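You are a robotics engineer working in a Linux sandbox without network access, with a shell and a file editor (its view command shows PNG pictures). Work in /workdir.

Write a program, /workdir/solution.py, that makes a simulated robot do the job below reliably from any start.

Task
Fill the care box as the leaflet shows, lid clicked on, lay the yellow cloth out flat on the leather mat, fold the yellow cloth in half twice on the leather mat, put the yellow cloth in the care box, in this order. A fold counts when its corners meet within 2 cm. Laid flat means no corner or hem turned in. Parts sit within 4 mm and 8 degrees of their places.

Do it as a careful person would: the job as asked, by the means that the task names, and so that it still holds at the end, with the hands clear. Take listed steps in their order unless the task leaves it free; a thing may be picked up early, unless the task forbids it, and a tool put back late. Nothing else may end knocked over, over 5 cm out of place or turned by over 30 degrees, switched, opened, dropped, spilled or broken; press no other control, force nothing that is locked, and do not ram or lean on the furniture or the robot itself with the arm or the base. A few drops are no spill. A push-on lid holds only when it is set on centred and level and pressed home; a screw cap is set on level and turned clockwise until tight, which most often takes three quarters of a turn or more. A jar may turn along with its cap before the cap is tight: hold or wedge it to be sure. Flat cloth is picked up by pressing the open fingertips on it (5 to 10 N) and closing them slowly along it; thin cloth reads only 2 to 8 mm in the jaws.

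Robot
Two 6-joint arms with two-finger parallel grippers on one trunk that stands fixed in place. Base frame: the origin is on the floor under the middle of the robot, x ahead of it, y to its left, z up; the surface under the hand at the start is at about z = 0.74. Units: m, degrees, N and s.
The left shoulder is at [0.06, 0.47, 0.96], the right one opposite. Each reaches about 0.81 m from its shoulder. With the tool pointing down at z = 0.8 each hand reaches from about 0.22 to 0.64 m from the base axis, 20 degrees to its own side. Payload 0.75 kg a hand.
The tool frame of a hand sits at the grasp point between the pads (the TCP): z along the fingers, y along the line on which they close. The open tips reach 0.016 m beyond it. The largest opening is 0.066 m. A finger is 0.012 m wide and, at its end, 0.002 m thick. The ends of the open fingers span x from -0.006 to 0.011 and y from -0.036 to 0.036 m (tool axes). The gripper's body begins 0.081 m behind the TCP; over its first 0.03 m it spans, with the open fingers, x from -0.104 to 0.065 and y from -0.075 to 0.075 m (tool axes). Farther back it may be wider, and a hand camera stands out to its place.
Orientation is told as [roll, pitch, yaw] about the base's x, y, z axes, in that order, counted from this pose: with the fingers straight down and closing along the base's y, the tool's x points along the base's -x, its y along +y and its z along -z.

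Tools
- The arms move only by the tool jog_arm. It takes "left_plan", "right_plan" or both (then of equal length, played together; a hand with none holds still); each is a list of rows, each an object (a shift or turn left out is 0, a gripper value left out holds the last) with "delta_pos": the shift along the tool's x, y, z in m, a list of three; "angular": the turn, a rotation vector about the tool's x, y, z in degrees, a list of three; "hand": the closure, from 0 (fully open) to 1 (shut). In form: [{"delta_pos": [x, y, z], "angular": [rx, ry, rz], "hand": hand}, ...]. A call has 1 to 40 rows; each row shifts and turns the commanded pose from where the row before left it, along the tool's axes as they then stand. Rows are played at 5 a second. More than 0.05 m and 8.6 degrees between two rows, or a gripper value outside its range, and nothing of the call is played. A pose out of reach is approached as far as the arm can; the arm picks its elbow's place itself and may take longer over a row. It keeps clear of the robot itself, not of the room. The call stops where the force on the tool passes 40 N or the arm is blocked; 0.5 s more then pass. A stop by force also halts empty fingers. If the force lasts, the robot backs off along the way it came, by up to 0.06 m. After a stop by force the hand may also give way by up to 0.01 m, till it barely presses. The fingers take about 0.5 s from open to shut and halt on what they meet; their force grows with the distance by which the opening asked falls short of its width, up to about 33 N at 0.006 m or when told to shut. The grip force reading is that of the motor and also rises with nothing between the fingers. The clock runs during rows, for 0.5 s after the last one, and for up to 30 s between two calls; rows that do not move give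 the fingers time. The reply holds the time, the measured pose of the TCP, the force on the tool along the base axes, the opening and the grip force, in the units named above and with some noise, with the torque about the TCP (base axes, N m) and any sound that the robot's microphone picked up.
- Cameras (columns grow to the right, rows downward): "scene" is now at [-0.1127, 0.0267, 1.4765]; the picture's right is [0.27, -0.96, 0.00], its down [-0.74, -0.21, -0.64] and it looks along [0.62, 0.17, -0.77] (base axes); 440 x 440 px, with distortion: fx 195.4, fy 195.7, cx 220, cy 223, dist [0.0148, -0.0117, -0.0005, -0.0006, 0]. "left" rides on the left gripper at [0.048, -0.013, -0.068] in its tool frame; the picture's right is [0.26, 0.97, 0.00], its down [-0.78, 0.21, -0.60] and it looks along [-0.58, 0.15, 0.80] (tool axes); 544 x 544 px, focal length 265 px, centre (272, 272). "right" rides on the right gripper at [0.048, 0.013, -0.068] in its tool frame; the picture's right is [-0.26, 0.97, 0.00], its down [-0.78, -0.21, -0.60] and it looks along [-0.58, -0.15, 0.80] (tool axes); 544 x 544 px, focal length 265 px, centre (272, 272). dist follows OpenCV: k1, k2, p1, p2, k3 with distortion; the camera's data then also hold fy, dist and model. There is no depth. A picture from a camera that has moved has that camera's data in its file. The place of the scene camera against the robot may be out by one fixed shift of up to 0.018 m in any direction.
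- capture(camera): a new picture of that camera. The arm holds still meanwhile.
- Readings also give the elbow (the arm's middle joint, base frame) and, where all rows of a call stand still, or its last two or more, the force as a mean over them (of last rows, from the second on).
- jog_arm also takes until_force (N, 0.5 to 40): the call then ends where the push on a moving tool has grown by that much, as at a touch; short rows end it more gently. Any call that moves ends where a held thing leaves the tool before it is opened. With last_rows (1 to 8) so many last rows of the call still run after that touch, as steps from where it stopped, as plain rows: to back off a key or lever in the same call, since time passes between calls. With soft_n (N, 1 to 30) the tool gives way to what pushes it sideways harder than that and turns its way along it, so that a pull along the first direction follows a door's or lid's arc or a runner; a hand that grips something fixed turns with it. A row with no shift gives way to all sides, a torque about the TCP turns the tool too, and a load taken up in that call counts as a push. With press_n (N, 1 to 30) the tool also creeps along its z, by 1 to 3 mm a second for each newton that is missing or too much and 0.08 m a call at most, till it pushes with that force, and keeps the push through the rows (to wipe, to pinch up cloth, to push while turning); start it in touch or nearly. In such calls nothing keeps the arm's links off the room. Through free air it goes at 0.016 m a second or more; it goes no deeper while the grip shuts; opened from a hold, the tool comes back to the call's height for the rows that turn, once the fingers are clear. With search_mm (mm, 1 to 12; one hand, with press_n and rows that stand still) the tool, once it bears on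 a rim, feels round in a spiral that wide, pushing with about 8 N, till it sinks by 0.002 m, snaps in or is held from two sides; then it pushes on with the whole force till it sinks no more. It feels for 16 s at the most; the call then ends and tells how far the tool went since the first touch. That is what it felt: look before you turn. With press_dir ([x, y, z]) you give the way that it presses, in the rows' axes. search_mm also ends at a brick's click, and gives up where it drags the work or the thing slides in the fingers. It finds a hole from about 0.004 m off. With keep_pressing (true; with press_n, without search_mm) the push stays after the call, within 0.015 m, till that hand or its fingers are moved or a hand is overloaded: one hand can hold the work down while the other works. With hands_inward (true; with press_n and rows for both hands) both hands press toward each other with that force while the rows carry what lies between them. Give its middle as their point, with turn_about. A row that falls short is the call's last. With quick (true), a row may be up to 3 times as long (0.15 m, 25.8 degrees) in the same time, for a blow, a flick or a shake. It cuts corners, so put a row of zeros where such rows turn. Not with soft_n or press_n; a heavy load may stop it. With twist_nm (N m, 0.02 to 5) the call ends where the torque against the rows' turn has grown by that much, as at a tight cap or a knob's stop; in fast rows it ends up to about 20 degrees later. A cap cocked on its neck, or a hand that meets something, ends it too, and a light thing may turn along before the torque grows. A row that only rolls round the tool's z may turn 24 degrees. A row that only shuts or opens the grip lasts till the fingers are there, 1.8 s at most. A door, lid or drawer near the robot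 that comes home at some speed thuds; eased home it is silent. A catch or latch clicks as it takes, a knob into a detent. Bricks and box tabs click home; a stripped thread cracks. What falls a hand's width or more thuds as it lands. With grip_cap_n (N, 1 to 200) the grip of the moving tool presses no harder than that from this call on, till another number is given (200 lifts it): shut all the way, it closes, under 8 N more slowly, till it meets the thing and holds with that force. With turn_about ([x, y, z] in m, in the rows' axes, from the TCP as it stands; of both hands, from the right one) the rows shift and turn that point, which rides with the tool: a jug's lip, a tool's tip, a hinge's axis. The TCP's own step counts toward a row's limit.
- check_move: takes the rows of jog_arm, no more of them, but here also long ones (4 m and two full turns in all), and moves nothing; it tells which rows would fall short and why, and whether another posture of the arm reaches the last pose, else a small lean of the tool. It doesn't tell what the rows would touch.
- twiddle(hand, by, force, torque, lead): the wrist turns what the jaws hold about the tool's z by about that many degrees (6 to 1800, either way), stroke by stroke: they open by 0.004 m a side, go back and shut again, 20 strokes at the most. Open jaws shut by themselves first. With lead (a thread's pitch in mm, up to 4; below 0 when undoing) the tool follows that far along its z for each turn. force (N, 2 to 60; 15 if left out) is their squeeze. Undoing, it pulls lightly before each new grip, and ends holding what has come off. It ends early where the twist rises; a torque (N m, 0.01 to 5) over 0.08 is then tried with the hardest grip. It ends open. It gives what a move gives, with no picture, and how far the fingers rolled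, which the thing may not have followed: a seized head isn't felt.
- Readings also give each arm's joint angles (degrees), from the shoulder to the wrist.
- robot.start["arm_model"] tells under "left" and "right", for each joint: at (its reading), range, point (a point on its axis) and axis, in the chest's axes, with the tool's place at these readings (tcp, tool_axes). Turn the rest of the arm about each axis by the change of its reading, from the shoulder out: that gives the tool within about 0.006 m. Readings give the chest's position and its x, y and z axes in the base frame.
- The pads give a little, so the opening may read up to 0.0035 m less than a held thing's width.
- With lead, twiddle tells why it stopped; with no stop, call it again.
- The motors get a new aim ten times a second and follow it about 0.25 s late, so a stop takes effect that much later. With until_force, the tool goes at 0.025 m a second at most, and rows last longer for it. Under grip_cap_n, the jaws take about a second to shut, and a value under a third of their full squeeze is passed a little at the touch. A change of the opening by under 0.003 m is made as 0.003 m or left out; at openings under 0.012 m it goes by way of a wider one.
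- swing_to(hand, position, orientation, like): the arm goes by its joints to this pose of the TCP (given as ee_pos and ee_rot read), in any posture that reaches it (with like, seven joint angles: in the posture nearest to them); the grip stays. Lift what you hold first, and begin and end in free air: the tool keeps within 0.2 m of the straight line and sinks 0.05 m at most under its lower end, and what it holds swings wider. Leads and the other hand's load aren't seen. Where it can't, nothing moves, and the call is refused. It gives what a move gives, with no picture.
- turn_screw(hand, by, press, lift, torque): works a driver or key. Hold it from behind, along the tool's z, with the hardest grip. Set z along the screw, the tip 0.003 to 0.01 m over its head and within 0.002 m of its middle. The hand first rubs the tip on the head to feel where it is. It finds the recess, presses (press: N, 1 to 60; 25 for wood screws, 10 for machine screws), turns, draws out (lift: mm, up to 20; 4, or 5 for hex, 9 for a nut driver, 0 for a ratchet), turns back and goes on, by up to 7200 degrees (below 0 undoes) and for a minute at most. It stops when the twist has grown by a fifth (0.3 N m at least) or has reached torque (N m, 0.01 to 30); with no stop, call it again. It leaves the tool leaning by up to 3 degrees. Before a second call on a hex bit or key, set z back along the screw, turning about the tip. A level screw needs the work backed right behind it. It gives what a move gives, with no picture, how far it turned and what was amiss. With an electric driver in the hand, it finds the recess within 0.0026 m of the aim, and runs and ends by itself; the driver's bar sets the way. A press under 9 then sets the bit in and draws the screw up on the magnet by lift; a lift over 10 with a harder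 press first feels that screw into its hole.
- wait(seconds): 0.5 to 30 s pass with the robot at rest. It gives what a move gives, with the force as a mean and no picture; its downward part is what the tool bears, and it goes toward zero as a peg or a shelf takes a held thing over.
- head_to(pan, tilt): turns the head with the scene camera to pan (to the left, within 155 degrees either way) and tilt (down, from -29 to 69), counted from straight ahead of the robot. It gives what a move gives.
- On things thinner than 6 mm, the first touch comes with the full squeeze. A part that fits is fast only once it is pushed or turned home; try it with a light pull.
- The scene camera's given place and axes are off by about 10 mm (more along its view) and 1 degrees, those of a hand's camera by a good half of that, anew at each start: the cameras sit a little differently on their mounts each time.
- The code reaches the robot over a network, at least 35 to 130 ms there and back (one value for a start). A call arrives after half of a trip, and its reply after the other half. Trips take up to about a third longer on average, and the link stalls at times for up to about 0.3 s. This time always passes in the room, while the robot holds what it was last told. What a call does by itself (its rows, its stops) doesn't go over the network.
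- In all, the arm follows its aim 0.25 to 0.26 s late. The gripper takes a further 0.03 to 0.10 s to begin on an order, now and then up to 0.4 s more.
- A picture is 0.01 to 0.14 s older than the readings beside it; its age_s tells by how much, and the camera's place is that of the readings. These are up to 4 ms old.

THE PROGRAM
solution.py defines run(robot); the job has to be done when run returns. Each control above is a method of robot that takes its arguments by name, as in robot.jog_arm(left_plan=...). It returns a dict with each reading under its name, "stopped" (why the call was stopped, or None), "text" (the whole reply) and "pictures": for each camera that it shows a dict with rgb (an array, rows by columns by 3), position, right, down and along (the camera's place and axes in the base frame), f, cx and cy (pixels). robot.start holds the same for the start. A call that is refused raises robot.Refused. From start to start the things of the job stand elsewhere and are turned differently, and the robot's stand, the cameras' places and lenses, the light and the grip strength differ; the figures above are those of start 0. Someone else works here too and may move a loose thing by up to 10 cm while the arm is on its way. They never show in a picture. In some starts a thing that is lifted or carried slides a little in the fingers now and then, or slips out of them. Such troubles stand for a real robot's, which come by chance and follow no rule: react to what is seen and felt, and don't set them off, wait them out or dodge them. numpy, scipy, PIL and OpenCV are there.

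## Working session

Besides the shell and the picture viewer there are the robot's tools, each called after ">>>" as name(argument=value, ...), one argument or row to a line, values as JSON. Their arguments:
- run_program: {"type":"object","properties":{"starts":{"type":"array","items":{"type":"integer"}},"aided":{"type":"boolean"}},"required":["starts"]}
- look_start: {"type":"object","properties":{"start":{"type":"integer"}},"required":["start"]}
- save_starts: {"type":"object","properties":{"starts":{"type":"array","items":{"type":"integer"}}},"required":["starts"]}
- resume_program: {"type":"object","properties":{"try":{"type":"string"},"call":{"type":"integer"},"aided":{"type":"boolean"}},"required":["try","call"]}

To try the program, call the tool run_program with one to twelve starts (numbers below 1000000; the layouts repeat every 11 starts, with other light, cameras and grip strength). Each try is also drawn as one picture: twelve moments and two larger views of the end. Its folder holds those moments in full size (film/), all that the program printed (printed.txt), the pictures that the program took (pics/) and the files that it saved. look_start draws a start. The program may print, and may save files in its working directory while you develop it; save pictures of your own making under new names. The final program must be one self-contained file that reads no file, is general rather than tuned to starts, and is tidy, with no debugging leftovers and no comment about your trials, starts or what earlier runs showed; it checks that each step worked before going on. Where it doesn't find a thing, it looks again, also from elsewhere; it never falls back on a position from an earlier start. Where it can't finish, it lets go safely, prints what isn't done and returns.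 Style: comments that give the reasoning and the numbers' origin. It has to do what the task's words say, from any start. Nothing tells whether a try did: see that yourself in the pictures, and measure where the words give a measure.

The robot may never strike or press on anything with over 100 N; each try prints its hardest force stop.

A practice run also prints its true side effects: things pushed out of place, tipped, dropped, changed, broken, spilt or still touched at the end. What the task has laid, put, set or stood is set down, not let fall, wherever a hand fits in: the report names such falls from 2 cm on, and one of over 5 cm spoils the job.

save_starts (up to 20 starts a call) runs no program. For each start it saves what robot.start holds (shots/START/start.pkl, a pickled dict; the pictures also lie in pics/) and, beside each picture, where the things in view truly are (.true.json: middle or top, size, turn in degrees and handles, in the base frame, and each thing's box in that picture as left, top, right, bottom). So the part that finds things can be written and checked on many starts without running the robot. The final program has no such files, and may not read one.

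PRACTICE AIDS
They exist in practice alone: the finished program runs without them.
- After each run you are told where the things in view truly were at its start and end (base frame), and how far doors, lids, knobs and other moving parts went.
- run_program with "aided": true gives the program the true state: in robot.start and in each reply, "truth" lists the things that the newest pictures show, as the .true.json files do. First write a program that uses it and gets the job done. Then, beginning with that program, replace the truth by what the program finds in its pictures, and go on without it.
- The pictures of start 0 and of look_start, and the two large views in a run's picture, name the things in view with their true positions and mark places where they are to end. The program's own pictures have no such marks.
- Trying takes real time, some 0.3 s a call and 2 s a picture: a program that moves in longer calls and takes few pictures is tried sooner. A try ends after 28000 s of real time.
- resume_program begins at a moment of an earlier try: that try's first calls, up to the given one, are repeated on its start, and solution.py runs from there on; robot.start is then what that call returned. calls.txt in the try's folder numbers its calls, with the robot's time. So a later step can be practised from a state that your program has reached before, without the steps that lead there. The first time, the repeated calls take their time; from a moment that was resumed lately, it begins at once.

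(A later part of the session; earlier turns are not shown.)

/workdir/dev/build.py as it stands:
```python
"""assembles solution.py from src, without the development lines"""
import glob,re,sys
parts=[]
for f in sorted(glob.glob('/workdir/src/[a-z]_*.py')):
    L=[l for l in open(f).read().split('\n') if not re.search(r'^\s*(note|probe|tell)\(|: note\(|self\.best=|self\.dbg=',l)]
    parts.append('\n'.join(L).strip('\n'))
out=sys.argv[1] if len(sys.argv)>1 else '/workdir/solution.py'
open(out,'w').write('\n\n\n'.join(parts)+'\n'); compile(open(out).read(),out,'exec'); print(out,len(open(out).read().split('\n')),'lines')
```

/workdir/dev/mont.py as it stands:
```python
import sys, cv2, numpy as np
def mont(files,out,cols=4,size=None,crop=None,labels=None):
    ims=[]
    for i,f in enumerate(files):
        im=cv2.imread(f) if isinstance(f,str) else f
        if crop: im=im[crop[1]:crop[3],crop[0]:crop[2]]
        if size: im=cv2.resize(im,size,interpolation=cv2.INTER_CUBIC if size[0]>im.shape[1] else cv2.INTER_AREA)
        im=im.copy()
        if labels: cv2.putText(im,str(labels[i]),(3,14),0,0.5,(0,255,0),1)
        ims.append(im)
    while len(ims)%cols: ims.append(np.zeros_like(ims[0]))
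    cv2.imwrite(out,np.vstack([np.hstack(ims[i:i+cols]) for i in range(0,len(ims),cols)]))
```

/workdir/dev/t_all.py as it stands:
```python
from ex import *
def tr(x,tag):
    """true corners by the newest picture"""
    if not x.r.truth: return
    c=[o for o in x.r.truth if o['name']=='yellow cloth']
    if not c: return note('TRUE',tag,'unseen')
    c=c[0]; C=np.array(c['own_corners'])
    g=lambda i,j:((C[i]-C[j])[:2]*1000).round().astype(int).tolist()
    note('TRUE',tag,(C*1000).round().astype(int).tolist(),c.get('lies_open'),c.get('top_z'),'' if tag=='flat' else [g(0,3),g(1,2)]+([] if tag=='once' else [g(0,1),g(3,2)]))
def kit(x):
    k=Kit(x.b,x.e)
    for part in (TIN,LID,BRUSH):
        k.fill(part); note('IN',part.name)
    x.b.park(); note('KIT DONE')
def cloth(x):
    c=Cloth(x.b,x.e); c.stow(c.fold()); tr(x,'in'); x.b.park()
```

View /workdir/dev/m.png

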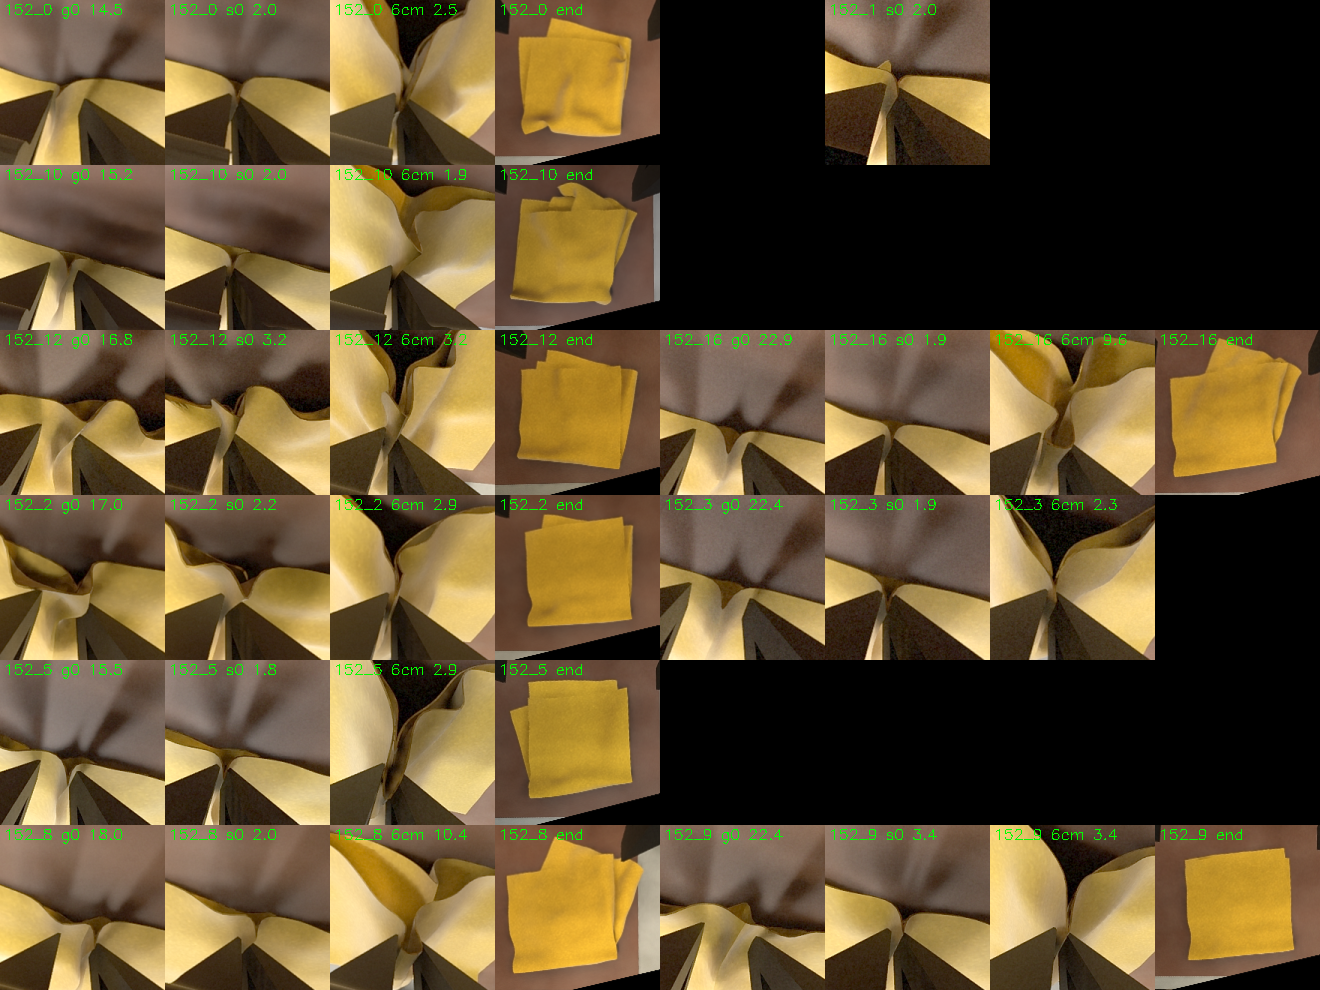

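```bash
cd /workdir; wc -l src/*.py dev/t_x1.py dev/lib.py dev/build.py; cat src/i_cloth.py
```

```text
   105 src/a_geometry.py
   299 src/b_motion.py
   257 src/c_vision.py
    85 src/d_things.py
   197 src/d_tparts.py
   107 src/e_survey.py
   151 src/f_eyes.py
   100 src/g_cloth_vision.py
   385 src/h_kit.py
   460 src/i_cloth.py
    26 src/z_run.py
    35 dev/t_x1.py
    53 dev/lib.py
     8 dev/build.py
  2268 total
# ----------------------------------------------------------------------------
# Handling the cloth
# ----------------------------------------------------------------------------
PRESS_REACH = 0.575      # a hand that presses needs some bend left in its arm
GATHER = 0.044           # the least opening that raises a pleat: narrower, the cloth stays flat
INSIDE = 0.011           # from a hem to the fingers' middle
SLACK = 0.004
SQUEEZE = 15             # well over the friction of the pressed fingertips


class Cloth:
    """Lays the cloth out, folds it twice and puts it into the box."""

    def __init__(self, body, eyes):
        self.body, self.eyes = body, eyes
        self.z = eyes.mat[2] + 0.001
        # The cloth's place: on the mat's near right part, where both hands reach its sides.
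        self.middle = at_height(eyes.mat, self.z) - [0.025, np.clip(eyes.mat[1] - 0.185, 0, 0.035), 0]

    # -- single moves ------------------------------------------------------------
    def carried(self, hand, point, yaw):
        """The most upright pose with the fingertips at a point."""
        return at_tips(point, self.body.arms[hand].leaning(np.asarray(point), yaw))

    def touching(self, hand, point, yaw, least=0.0, level=True):
        """The pose with the fingertips' lowest edge on a point."""
        axes = self.body.arms[hand].leaning(point, yaw, level, least, PRESS_REACH)
        pos, axes = at_tips(point, axes)
        return pos + 0.0045 * np.clip(axes[2, 0] / 0.15, -1, 1) * axes[:, 0], axes

    def come_down(self, hand, pose, opening, within=0.001):
        body = self.body
        if body.travel(hand, *raised(pose, 0.03), opening=opening) or body.move(hand, raised(pose, 0.012), step=0.02):
            raise Miss("the hand's way was blocked")
        body.settle(hand, within=within, tries=3)
        if body.move(hand, raised(pose, 0.001), step=0.01):
            raise Miss("the fingers met something hard")

    def holds(self, hand):
        return 0.0007 < self.body.width(hand) < 0.025

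    def seat(self, hand, pose, opening, within, force=7):
        """Presses the open fingertips on the cloth; again, if the joints give way along their closing line."""
        body, aim = self.body, pose
        for _ in range(3):
            self.come_down(hand, aim, opening)
            body.press(hand, force, [{}] * 5)
            miss = at_height(body.pose(hand)[0] - pose[0], 0)
            if abs(miss @ pose[1][:, 1]) < within:
                break
            aim = aim[0] - miss, aim[1]
        note("   pinch", hand, (1000 * (body.pose(hand)[0] - pose[0])).round(1), round(attitude_parts(pose[1])[1]), _)

    def pinch(self, hand, pose, opening=GATHER, shift=np.zeros(3), squeeze=SQUEEZE, within=0.0013, force=7):
        """Presses the open fingertips on the cloth and closes them slowly, while the hand shifts."""
        body = self.body
        self.seat(hand, pose, opening, within, force)
        pos, axes = body.aim[hand]
        rows = body.rows(hand, [(pos + t * shift, axes) for t in np.linspace(0, 1, 8)[1:]])
        for row, width in zip(rows, np.linspace(opening, 0, 8)[1:]):
            row["hand"] = 1 - width / MAX_OPEN
        # A pleat that settles reads as a slip, and ends the call before the fingers are shut.
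        if body.press(hand, force, rows + [{}], grip_cap_n=squeeze) or body.width(hand) > 0.006:
            body.press(hand, force, [{"hand": 1.0}, {}, {}], grip_cap_n=200)
        note("   width", body.width(hand))
        return self.holds(hand)

    def plough(self, edge, inward, thick, opening=0.05):
        """Grips all layers at an edge; a pinch from above takes only the top one.

        One finger stands still on the cloth and pins its layers.  The other, lower by
        the cloth's thickness, comes along the mat and ploughs the edge up against it.
        """
        yaw = wrap(bearing(inward) + 90, 180)
        pos, axes = self.touching("left", at_height(edge, self.z + thick / 2) + (opening / 2 - 0.005) * inward, yaw)
        turned = rot(thick / opening * np.cross(inward, UP)) @ axes
        return self.pinch("left", (pos + TIP * (axes - turned)[:, 2], turned), opening, 0.6 * opening * inward, 200)

    def rub(self, hand, force, *way, step=0.006):
        """Presses on where the hand stands, and goes on pressing through some poses."""
        body, poses = self.body, []
        body.press(hand, force + 3, [{}] * 4)   # the joints' friction may pass for a lighter touch
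        for pose in way:
            poses += body.line(hand, poses[-1] if poses else body.aim[hand], pose, step, turn=6)
        body.press(hand, force, body.rows(hand, poses))

    def carry(self, *way, step=0.02):
        """Moves the hands that hold the cloth through {hand: pose} way points."""
        body, hands = self.body, list(way[0])
        if len(hands) == 2:
            stopped = body.move_both(*way, step=step)
        else:
            stopped = body.move(hands[0], *(goal[hands[0]] for goal in way), step=step)
        if stopped or not all(self.holds(hand) for hand in hands):
            raise Miss("the cloth slipped")

    def let_go(self, hands, opening, back, rise=0.05):
        """Opens the fingers slowly, draws them out along their length, and rises upright."""
        body, plans = self.body, {}
        body.set_opening(hands, opening, 3)
        for hand in hands:
            start = pos, axes = body.aim[hand]
            out = pos - back * axes[:, 2], axes
            above = self.carried(hand, out[0] + axes @ PAD + rise * UP, attitude_parts(axes)[0])
            plans[hand] = body.rows(hand, body.line(hand, start, out, 0.01) + body.line(hand, out, above, 0.02))
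        body.play(plans)
        body.set_opening(hands, MAX_OPEN, grip_cap_n=200)

    def slide(self, start, end, yaw, turn=0.0):
        """Shifts and turns the folded cloth under the open fingertips: its layers cling to each other."""
        self.come_down("left", at_tips(start + 0.002 * UP, attitude(yaw)), MAX_OPEN, within=0.002)
        self.rub("left", 3, *(at_tips(start + t * (end - start) + 0.003 * UP, attitude(yaw + t * turn)) for t in (0.5, 1)))
        self.body.shift("left", 0.04 * UP, step=0.015)

    # -- looking -----------------------------------------------------------------
    def rough_look(self, *free_hands):
        self.body.park(*free_hands)
        return Sheet([self.eyes.shoot("scene")], Area((0.22, -0.45), (0.72, 0.68), 0.003), self.z + 0.005)

    def look(self, target, distance, height=0.0):
        """The outline from two sides, so that the fingers hide none of it."""
        self.body.park("right")
        views = [self.eyes.look("left", target - [0.1 * distance, 0, 0], 1.14 * distance, -105, tilt=12),
                 self.eyes.look("left", target, distance, 0, tilt=-4)]
        return Sheet([view for view in views if view], Area.around(target, 0.6 * distance, 0.001), self.z + height)

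    def close_look(self, hand, place):
        """The corner at a place, seen from above by the hand that is to pinch it; failing that, any tip there."""
        found = []
        for turn in (0, -45, 45):
            view = self.eyes.look(hand, place, 0.22, self.body.arms[hand].outward(place) + turn)
            found += seen_corners(view, Area.around(place, 0.12, 0.0007), self.z) if view else []
            found = sorted((corner for corner in found if norm(corner.tip - place) < (0.075 if corner.square else 0.03)),
                           key=lambda corner: (not corner.square, norm(corner.tip - place)))
            if found and found[0].square:
                break
        if not found:
            raise Miss("a corner of the cloth was lost from sight")
        return found[0]

    def corners(self, target):
        """The square corners that lie low, anticlockwise.  A raised fold may look like one, so heights are triangulated."""
        hand, seen, tips = "right" if target[1] < self.middle[1] - 0.16 else "left", [], []
        for turn in (-75, 0, 75):
            view = self.eyes.look(hand, target, 0.32, self.body.arms[hand].outward(target) + turn)
            seen += [(corner, view) for corner in (seen_corners(view, Area.around(target, 0.27, 0.001), self.z) if view else [])]
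        for first, _ in seen:
            same = [(corner, view) for corner, view in seen if norm(corner.tip - first.tip) < 0.02]
            if len({id(view) for corner, view in same if corner.square}) > 1:
                tip = meeting_point([(view.pos, corner.tip) for corner, view in same])
                if tip[2] < self.z + 0.009 and all(norm(tip - other) > 0.03 for other in tips):
                    tips.append(at_height(tip, self.z))
        note("   tips", [(1000 * tip[:2]).round().tolist() for tip in tips])
        return sorted(tips, key=lambda tip: bearing(tip - target))

    # -- laying out --------------------------------------------------------------
    def take(self, hand, place):
        """Pinches a corner by the hem that is to be the cloth's side.  Returns the hand's yaw against that hem."""
        body, arm = self.body, self.body.arms[hand]
        for deeper in (0.0, 0.004, 0.008):
            corner = self.close_look(hand, place)
            hems, place = corner.hems[::-1] if hand == "left" else corner.hems, corner.tip
            note("   take", hand, (1000 * corner.tip[:2]).round().tolist(), corner.square, [round(bearing(h)) for h in hems])
            for along, across in (hems, hems[::-1]):            # by the other hem only if the arm has to
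                point = place + (GATHER / 2 + 0.007 + deeper) * along + (INSIDE + 0.003 + deeper) * across
                yaw = bearing(along) + 90 * arm.sign            # this way round, the camera ends on the outside
                pose = self.touching(hand, point, yaw + 180 * (abs(wrap(yaw - arm.outward(point))) > 140))
                yaw, tilt, _ = attitude_parts(pose[1])
                if tilt < 45 and arm.reaches(*pose):
                    if self.pinch(hand, pose, within=0.004):
                        return wrap(yaw - bearing(hems[0]))
                    body.shift(hand, 0.03 * UP, step=0.015)
                    body.set_opening([hand], MAX_OPEN, grip_cap_n=200)
                    break
        raise Miss("a corner of the cloth was not gripped")

    def bring(self, hand, *way):
        """Carries the cloth through (point, yaw) way points."""
        self.carry(*({hand: self.carried(hand, point, yaw)} for point, yaw in way))

    def extreme(self, way, free_hand):
        """The point of the cloth that lies farthest in some direction."""
        outline = self.rough_look(free_hand).outline
        return outline[(outline @ heading(way)).argmax()]

    def take_pair(self, left, right):
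        """Takes two neighbouring corners as they lie."""
        body = self.body
        body.park("right")
        yaws = {"left": self.take("left", left)}
        apart = at_height(left - right, 0)
        if norm(apart) < 0.25:                  # the slack of the hem lets it go out of the other hand's way
            tips, axes = body.fingertips("left"), body.aim["left"][1]
            self.carry({"left": at_tips(tips + 0.03 * UP, axes)},
                       {"left": at_tips(tips + 0.05 * UP + [0, 0.25 - norm(apart), 0], axes)})
        return {"right": self.take("right", right), **yaws}

    def find_pair(self, tip):
        """Gets hold of two neighbouring corners, however the cloth lies.

        Hung from any point, its lowest point is a corner; hung from a corner, it is the opposite
        one.  Hung between these two, the cloth is a triangle whose apex is a neighbour of both.
        """
        body, line = self.body, self.middle + [-0.05, 0.15, 0]
        if norm((tip - body.arms["left"].shoulder)[:2]) > 0.7:
            body.park("left")
            self.take("right", tip)
            self.bring("right", (body.fingertips("right") + 0.04 * UP, attitude_parts(body.aim["right"][1])[0]),
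                       (line + [-0.04, -0.32, 0.03], 0))
            self.let_go(["right"], 0.03, 0.0)
            tip = self.extreme(90, "right")
        body.park("right")
        for _ in range(3):
            self.take("left", tip)
            # It comes down on an arc about its lower end, and so stays as taut as it hung.
            arc = [line + [0, 0.42 * np.sin(t) - 0.41, 0.35 * np.cos(t) + 0.03] for t in np.linspace(0, np.pi / 2, 7)]
            self.bring("left", (body.fingertips("left") + 0.2 * UP, attitude_parts(body.aim["left"][1])[0]),
                       *((point, -45) for point in [line + [0, -0.32, 0.44], *arc, line + 0.03 * UP]))
            tip = self.extreme(-90, "right")
            note("   line", round(norm(tip - line), 3))
            if norm(tip - line) > 0.31:         # the diagonal is 0.42, of which the pinch takes 0.05
                break
            self.let_go(["left"], 0.03, 0.0)
        else:
            raise Miss("no corner of the cloth was found")
        yaws = {"right": self.take("right", tip)}
        held = {hand: body.fingertips(hand) for hand in HANDS}
        turned = {"left": -45, "right": yaws["right"] + 45}
        self.carry(*({hand: self.carried(hand, [x, held[hand][1] - aside, self.z + height], turned[hand]) for hand in HANDS}
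                     for x, aside, height in ((0.36, 0, 0.08), (0.3, 0.07, 0.26), (0.28, 0.07, 0.21), (0.42, 0.07, 0.14),
                                              (0.5, 0.07, 0.06), (0.52, 0.07, 0.025))))
        self.let_go(["left"], 0.03, 0.0)
        return {"left": self.take("left", self.extreme(180, "left")), **yaws}

    def spread(self, yaws):
        """Lifts the cloth by two neighbouring corners and lays it on the mat, towards the robot."""
        body = self.body
        note("   yaws", yaws)
        apart = CLOTH_SIDE - 2 * (INSIDE + 0.002) - SLACK
        edge = self.middle - [CLOTH_SIDE / 2, 0, 0]

        def both(ahead, height, aside=0.0, narrower=0.0):
            return {hand: self.carried(hand, edge + [ahead, aside + side * (apart - narrower) / 2, height], yaws[hand])
                    for hand, side in zip(HANDS, (1, -1))}

        aside = min(np.mean([body.fingertips(hand)[1] for hand in HANDS]) - edge[1], 0)
        self.carry({hand: raised(body.aim[hand], 0.05) for hand in HANDS},
                   both(0.065, 0.26, 0.8 * aside, 0.03), both(0.105, 0.36, 0.45 * aside, 0.01), both(0.245, 0.31), step=0.025)
        self.carry(both(0.29, 0.275), both(0.17, 0.19), both(0.05, 0.1), both(-0.018, 0.055), both(-0.04, 0.02))
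        body.set_opening(HANDS, 0.03, 2)
        body.move_both(both(-0.046, 0.03), both(-0.04, 0.08), step=0.015)
        body.set_opening(HANDS, MAX_OPEN, grip_cap_n=200)

    def draw_back(self):
        """Draws the cloth to its place by the middle of its far hem."""
        for inside, opening in ((0.012, 0.0), (0.028, MAX_OPEN), (0.028, MAX_OPEN)):
            sheet = self.look(self.middle - [0.02, 0, 0], 0.42)
            start = sheet.edge((sheet.corners[1] + sheet.corners[2]) / 2, sheet.ahead) - inside * sheet.ahead
            end = self.middle + [CLOTH_SIDE / 2 - inside, 0, 0]
            if norm(start - end) < 0.022 or sheet.share < 0.65:
                break
            self.come_down("left", self.touching("left", start, 0, level=opening > 0), opening, within=0.002)
            self.rub("left", 4, raised(self.touching("left", end, 0, level=opening > 0), 0.001))
            self.body.shift("left", 0.03 * UP, step=0.015)
            self.body.set_opening(["left"], MAX_OPEN)
        return sheet

    def stretch(self, sheet, pull=0.016):
        """Pulls the cloth taut from its near left to its far right corner."""
        body, ends = self.body, {}
        now, wanted = unit(sheet.corners[3] - sheet.corners[1]), heading(135)
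        for hand, corner, side, inside in (("left", 3, 1, 0.045), ("right", 1, -1, 0.095)):
            start = sheet.corners[corner] - side * inside * now
            end = self.middle + side * (CLOTH_SIDE / np.sqrt(2) - inside + pull) * wanted
            ends[hand], away = end - start, at_height(start - body.arms[hand].shoulder, 0)
            start = start - max(norm(away) - 0.725, 0) * unit(away)      # farther off, the hand leans by over 45 degrees
            self.come_down(hand, self.touching(hand, start, bearing(away)), 0.03, within=0.002)
        for hand in HANDS:
            body.press(hand, 7, [{}] * 4)
        body.move_both({hand: (body.aim[hand][0] + ends[hand], body.aim[hand][1]) for hand in HANDS}, step=0.004)
        body.move_both({hand: raised(body.aim[hand], 0.04) for hand in HANDS}, step=0.015)
        body.set_opening(HANDS, MAX_OPEN)
        return self.look(self.middle, 0.42)

    def is_flat(self, sheet):
        return sheet.is_rectangle(0.288, 0.288, 0.02) and sheet.angles.max() < 124 and sheet.share > 0.9

    def lay_out(self, heaped, rounds=10):
        """Works on the cloth, from whatever state, till it lies flat at its place."""
        direct, tried = 0, []
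        for _ in range(rounds):
            try:
                sheet = self.rough_look()
                tips = self.corners(sheet.centre)
                note("rough", sheet.centre, round(sheet.share, 2))
                # A folded cloth's outline has corners that are none of its own; a heap's or a spread one's has not.
                pairs = [(left, right) for left, right in zip(tips, tips[1:] + tips[:1])
                         if (0.15 if heaped else 0.26) < norm(right - left) < 0.32 and -120 < bearing(right - left) < -10]
                if pairs and direct < 2 and (heaped or sheet.share > 0.85):
                    direct += 1
                    yaws = self.take_pair(*min(pairs, key=lambda pair: pair[0][0] + pair[1][0]))
                else:
                    fresh = [tip for tip in tips + list(sheet.corners) if all(norm(tip - other) > 0.02 for other in tried)]
                    tried.append(max(fresh[:len(tips)] or fresh or sheet.corners, key=lambda tip: tip[0] + tip[1]))
                    direct = 0
                    yaws = self.find_pair(tried[-1])
                heaped, tried = False, []
                self.spread(yaws)
                sheet = self.draw_back()
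                tell("flat", sheet)
                if sheet.share > 0.85:
                    sheet = self.stretch(sheet)
                    tell("taut", sheet)
                    if self.is_flat(sheet):
                        return sheet
            except Miss as miss:
                self.recover(miss)
        raise Trouble("the cloth does not lie flat")

    def recover(self, miss):
        """Lowers what the hands still hold of the cloth, and lets go."""
        print(f"{miss}; trying again")
        body, plans = self.body, {}
        for hand in HANDS:
            if self.holds(hand):
                low = self.carried(hand, at_height(body.fingertips(hand), self.z + 0.03), attitude_parts(body.aim[hand][1])[0])
                plans[hand] = body.rows(hand, body.line(hand, body.aim[hand], low, 0.02))
        if plans:
            body.play(plans)
        body.back_off(*HANDS)

    # -- folding -----------------------------------------------------------------
    def side_grips(self, sheet):
        """The middles of the left and right sides, and the way from the right one to the left one."""
        corners = sheet.corners
        middles = {"right": (corners[0] + corners[1]) / 2, "left": (corners[2] + corners[3]) / 2}
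        left = unit(middles["left"] - middles["right"])
        return sheet.edge(middles["left"], left), sheet.edge(middles["right"], -left), left

    def ridge(self, held):
        """Returns the poses in which the hands carry the cloth's middle line, by shift, height and lean.

        `held` are the poses in which they pinched its ends.
        """
        near = np.cross(UP, unit(at_height(held["left"][0] - held["right"][0], 0)))

        def both(nearer, height, lean):
            poses = {}
            for hand, (pos, axes) in held.items():
                arm, tips = self.body.arms[hand], pos + TIP * axes[:, 2] + nearer * near + height * UP
                axes = rot(np.radians(lean) * np.cross(UP, near)) @ axes
                for _ in range(20):             # leant back towards the shoulder as far as the reach asks
                    if arm.stretch(tips - TIP * axes[:, 2], axes) > arm.REACH:
                        axes = rot(np.radians(1) * np.cross(heading(arm.outward(tips)), UP)) @ axes
                poses[hand] = tips - TIP * axes[:, 2], axes
            return poses
        return both

    def drape(self, both, back, lean):
        """Lifts the cloth by its middle line, and lays the two hanging halves down together.

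        The halves hang 0.13 m low.  The hands first drag their mere ends towards the robot, which
        turns both the same way, and then come down on a curve that keeps them taut.
        """
        body = self.body
        self.carry(both(0, 0.16, 5), step=0.015)
        probe("up")
        self.carry(both(-back, 0.155, lean), step=0.015)
        body.settle(*HANDS, within=0.004, tries=2)
        self.carry(*(both(nearer - back, height, lean) for nearer, height in (
            (0, 0.128), (0.045, 0.118), (0.11, 0.098), (0.16, 0.06), (0.195, 0.012), (0.215, 0.002))), step=0.012)
        note("   q", [np.round(body.state[h + "_joint angles"][4:]).astype(int).tolist() for h in HANDS], [round(1000 * body.fingertips(h)[2]) for h in HANDS])
        body.set_opening(HANDS, 0.02, 3)
        body.move_both({hand: (pos - 0.03 * axes[:, 2], axes) for hand, (pos, axes) in body.aim.items()},
                       {hand: (pos + [0, -0.07 * body.arms[hand].sign, 0.07], axes) for hand, (pos, axes) in body.aim.items()}, step=0.012)
        body.set_opening(HANDS, MAX_OPEN, grip_cap_n=200)

    def fold_once(self, sheet):
        left_side, right_side, left = self.side_grips(sheet)
        ahead = np.cross(left, UP)
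        if not (self.pinch("left", self.touching("left", left_side - INSIDE * left, bearing(-left)))
                and self.pinch("right", self.touching("right", right_side + 0.007 * left - 0.002 * ahead, bearing(left), 24))):
            raise Miss("the cloth's sides were not gripped")
        self.drape(self.ridge({hand: self.body.pose(hand) for hand in HANDS}), 0.1, 15)
        sheet = self.look(self.middle, 0.34, 0.001)
        tell("once", sheet)
        probe("once")
        if not sheet.is_rectangle(0.48 * CLOTH_SIDE, CLOTH_SIDE, 0.022):
            raise Miss("the first fold is uneven")
        return sheet

    def turn_to(self, sheet, place, turn, yaw):
        """Turns the folded cloth by some quarter turns, and squares it up at a place."""
        turn += yaw - sheet.yaw
        for _ in range(4):
            self.slide(sheet.centre, at_height(place, sheet.centre[2]), -turn / 2, 1.08 * turn)     # the cloth lags a little
            sheet = self.look(place, 0.36, sheet.centre[2] - self.z)
            tell("spun", sheet)
            turn = yaw - sheet.yaw
            if abs(turn) < 6 and norm((sheet.centre - place)[:2]) < 0.015:
                break
        return sheet

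    def fold_twice(self, sheet, lift=0.04, inside=0.014, back=0.09, end=0.1):
        body, place = self.body, self.middle - [0, 0.06, 0]
        sheet = self.turn_to(sheet, place, 90, 5)
        probe("spun")
        hems, crease, left = self.side_grips(sheet)
        body.move("left", (at_height(hems + 0.06 * left, 0.95), attitude(bearing(-left))))
        if not self.pinch("right", self.touching("right", crease + 0.012 * left, bearing(left), 35)):
            raise Miss("the cloth's crease was not gripped")
        held = {"right": body.pose("right")}
        self.carry({"right": (body.aim["right"][0] + lift * UP + lift ** 2 / 0.27 * left, body.aim["right"][1])}, step=0.012)
        if not self.pinch("left", self.touching("left", hems - inside * left, bearing(-left), 22)):
            raise Miss("the cloth's hems were not gripped")
        snap("shut")
        both = self.ridge({**held, "left": body.pose("left")})
        self.carry(both(0, 0.06, 1), step=0.012)
        snap("6cm")
        self.drape(both, 0.1, 10)
        sheet = self.look(place - [0.02, 0, 0], 0.28, 0.004)
        tell("twice", sheet)
        probe("end")
        if not sheet.is_rectangle(0.49 * CLOTH_SIDE, 0.49 * CLOTH_SIDE, 0.018):
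            raise Miss("the second fold is uneven")
        return sheet

    def fold(self):
        for attempt in range(6):
            try:
                return self.fold_twice(self.fold_once(self.lay_out(heaped=attempt == 0)))
            except Miss as miss:
                self.recover(miss)
        raise Trouble("the cloth is not folded")

    # -- into the box ------------------------------------------------------------
    def stow(self, sheet):
        """Drags the cloth into the tray by its first fold: held at any other edge, its layers shift."""
        tray = placed(self.eyes.find_box(), [*TRAY, BOX_FLOOR - BOX_HEIGHT])
        place = np.array([tray[0], self.middle[1] + 0.03, sheet.centre[2]])
        self.slide(sheet.centre, place, sheet.yaw, -95 - sheet.yaw)
        sheet = self.look(place, 0.28, 0.004)
        tell("turned", sheet)
        edge = sheet.edge(sheet.centre, sheet.left)
        if not self.plough(edge, -sheet.left, 0.006, 0.035):
            raise Miss("the folded cloth was not gripped")
        probe("shut")
        way = [[tray[0], edge[1] + 0.02, self.z + 0.042], tray + [0, -0.09, 0.04], tray + [0, -0.02, 0.035], tray + [0, 0.045, 0.017]]
        for point in way:
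            self.carry({"left": at_tips(point, attitude(0))}, step=0.015)
            probe("in")
        self.let_go(["left"], 0.03, 0.0)
        for _ in range(3):
            sheet = self.look(tray, 0.28, tray[2] - self.z + 0.005)
            tell("stowed", sheet)
            gap = at_height(tray - sheet.centre, 0)
            if norm(gap) < 0.012:
                break
            start = sheet.centre + 0.03 * unit(gap)
            self.slide(start, start + gap, -90)
```

```bash
cd /workdir; cat dev/t_x1.py; cat dev/lib.py; cat dev/build.py; cat src/z_run.py
```

```text
from t_all import *
def rise(b,hand,by=0.001):
    z0=b.pose(hand)[0][2]; b.move(hand,raised(b.aim[hand],0.007),step=0.01); k=0
    while b.pose(hand)[0][2]<z0+by and k<5: b.move(hand,raised(b.aim[hand],0.002),step=0.01); k+=1
    return round(1000*(b.pose(hand)[0][2]-z0),1)
def hempinch2(c,hems,left,ins,stop,force=7,op=44,tag=''):
    b=c.body; pose=c.touching('left',hems-ins/1000*left,bearing(-left),22); r=None
    if not stop: c.pinch('left',pose,op/1000,force=force)
    else:
        c.seat('left',pose,op/1000,0.0013,force)
        b.press('left',force,[{'hand':float(1-w/66)} for w in np.linspace(op,stop,6)[1:]]+[{}],grip_cap_n=200); snap('g'+tag)
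        r=rise(b,'left')
        if b.set_opening(['left'],0.0,3,grip_cap_n=SQUEEZE) or b.width('left')>0.006: b.play({'left':[{'hand':1.0},{},{}]},grip_cap_n=200)
    snap('s'+tag); w=b.width('left'); note('HEM',ins,stop,force,op,'r',r,'w',w); return w
def undo(c):
    b=c.body; b.set_opening(['left'],0.008,1,grip_cap_n=200); b.press('left',6,[{}]*4)
    b.press('left',5,[{'hand':float(1-w/66)} for w in np.linspace(8,48,6)[1:]]+[{}]); b.shift('left',0.025*UP,step=0.012)
VAR=[(12,16,7),(12,0,3),(24,18,7),(12,24,7)]
def fold2(c,s,i):
    b,place=c.body,c.middle-[0,0.06,0]
    s=c.turn_to(s,place,90,-3); probe('spun'); hems,crease,left=c.side_grips(s)
    for k in range(3):
        w=hempinch2(c,hems,left,*VAR[(i+k)%4],tag=str(k))
        if 0.00235<w<0.006 or k==2: break
        undo(c); probe('undone')
    for ins in (0.012,0.016):
        if c.pinch('right',c.touching('right',crease+ins*left,bearing(left),35)): break
    both=c.ridge({h:b.pose(h) for h in HANDS}); c.carry(both(0,0.06,1),step=0.012); snap('6cm')
    c.drape(both,0.1,10); s=c.look(place-[0.03,0,0],0.28,0.004); tell('twice',s); probe('end')
def go(x):
    c=Cloth(x.b,x.e); i=[0,1,2,3,5,6,8,9,10,11,12,16].index(START)
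    Kit(x.b,x.e).place_box()
    s=c.lay_out(True,2)
    Sheet.is_rectangle=lambda *a:True
    fold2(c,c.fold_once(s),i)
import sys,pickle,time,glob
import builtins
REC=[None]
def note(*a):
    with open('notes.txt','a') as f: builtins.print(REC[0].n if REC[0] else '',*a,file=f)
def probe(tag):
    r=REC[0]; r.tag='probe '+tag; r.capture(camera='scene'); r.tag=''
    c=[o for o in r.truth or [] if o['name']=='yellow cloth']
    if c:
        C=np.array(c[0]['own_corners'])*1000; g=lambda i,j:(C[i]-C[j]).round().astype(int).tolist(); note('   P',tag,'A',C[0,:2].round().astype(int).tolist(),'D',g(3,0)[:2],*(('CB',g(2,1)[:2]) if abs(C[0]-C[1]).max()>150 else ('B',g(1,0),'C',g(2,0))),round(1000*c[0]['top_z']))
def snap(tag,h='left'):
    r=REC[0]; r.tag='snap '+tag; r.capture(camera=h); r.tag=''
def tell(tag,s):
    mm=lambda a:(1000*np.array(a)).round().astype(int).tolist()
    c=[o for o in REC[0].truth or [] if o['name']=='yellow cloth']; t=''
    if c:
        c=c[0]; C=np.array(c['own_corners'])[:,:2]; d=np.linalg.norm(C[:,None]-C,axis=2); u=np.sort(d[np.triu_indices(4,1)])
        t='TRUE %s z%d '%(c.get('lies_open'),1000*c['top_z'])+str(mm([d[0,2],d[1,3]] if tag=='taut' else u if tag=='flat' else u[:2] if tag in('once','spun') else u))
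    note(tag,'%.3f'%s.share,mm(s.sides),mm(s.diagonals),s.angles.round().astype(int).tolist(),mm(s.centre[:2]),round(s.yaw),t)
for f in sorted(glob.glob('/workdir/src/[a-y]_*.py')): exec(compile(open(f).read(),f,'exec'))
np.set_printoptions(precision=3,suppress=True,linewidth=200)
sys.path.insert(0,'/workdir/dev')
from mont import mont
def load(run): return pickle.load(open(glob.glob(f'/workdir/runs/{run}/data.pkl')[0],'rb'))
def T(truth,name): return [o for o in truth if o['name']==name][0]
def rd(st,h): return np.array(st[h+'_ee_pos']),Rotation.from_euler('xyz',st[h+'_ee_rot'],degrees=True).as_matrix()@FINGERS_DOWN
def setup(d):
    st=d['start']; arms={h:Arm(h,st) for h in HANDS}
    cams={h:Camera(st['pictures'][h],arms[h],rd(st,h)) for h in HANDS}; cams['scene']=Camera(st['pictures']['scene'])
    return arms,cams
def draw(view,pts=(),scale=2,cols=((0,255,0),(0,0,255),(255,0,0),(255,255,0))):
    im=cv2.resize(np.clip(view.rgb[...,::-1],0,255).astype(np.uint8),None,fx=scale,fy=scale,interpolation=cv2.INTER_CUBIC)
    for P,c in zip(pts,cols):
        for p in np.reshape(P,(-1,2)):
            if np.all(abs(p)<2000): cv2.circle(im,tuple(np.round(((p+0.5)*scale-0.5)*16).astype(int)),int(12*scale**0.5),c,-1,cv2.LINE_AA,4)
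    return im
def views(run):
    d=load(run); arms,cams=setup(d); c=d['cal']
    for h in HANDS: arms[h].offsets=c['off'][h]
    for n,(a,b,m) in c['cams'].items(): cams[n].error=a; cams[n].grey=b; cams[n].mount=m
    for h in HANDS:
        P=[p for p in d['pics'][:18] if p['cam']==h]
        if len(P)>5: cams[h].fingers=cv2.dilate(np.float32(np.max([p['rgb'] for p in P],0).mean(2)<0.5*cams[h].grey[2]),np.ones((9,9)))
    return d,(lambda i:View(d['pics'][i],cams[d['pics'][i]['cam']]))

def tpose(d,i,name,start):
    t=[o for o in d['pics'][i]['truth'] if o['name']==name]
    if not t: return None
    t=t[0]; m=d['cal']['mat']; p=at_height(t['centre'],t['foot_top_z'][1])-[0.455,0.195+0.05*(start%11==8),0.742]
    return np.r_[placed(m,p),t['yaw']+m[3],t['tilt'],0]

def tpose_(t,d,start):
    m=d['cal']['mat']; return placed(m,at_height(t['centre'],t['foot_top_z'][1])-[0.455,0.195+0.05*(start%11==8),0.742])
"""assembles solution.py from src, without the development lines"""
import glob,re,sys
parts=[]
for f in sorted(glob.glob('/workdir/src/[a-z]_*.py')):
    L=[l for l in open(f).read().split('\n') if not re.search(r'^\s*(note|probe|tell)\(|: note\(|self\.best=|self\.dbg=',l)]
    parts.append('\n'.join(L).strip('\n'))
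out=sys.argv[1] if len(sys.argv)>1 else '/workdir/solution.py'
open(out,'w').write('\n\n\n'.join(parts)+'\n'); compile(open(out).read(),out,'exec'); print(out,len(open(out).read().split('\n')),'lines')
# ----------------------------------------------------------------------------
# The job
# ----------------------------------------------------------------------------
def run(robot):
    body = Body(robot)
    eyes = Eyes(body)
    steps_left = ["tin", "lid", "brush", "folding the cloth", "the cloth into the box"]
    cloth = None
    try:
        eyes.survey()
        kit = Kit(body, eyes)
        for part in (TIN, LID, BRUSH):
            kit.fill(part)
            steps_left.pop(0)
        cloth = Cloth(body, eyes)
        sheet = cloth.fold()
        steps_left.pop(0)
        cloth.stow(sheet)
        print("The job is done.")
    except (Trouble, Miss, robot.Refused) as trouble:
        print(f"Stopped: {trouble}.  Not done: {', '.join(steps_left)}.")
        if cloth:
            cloth.recover(trouble)
        else:
            body.back_off(*HANDS)
    body.park()
```

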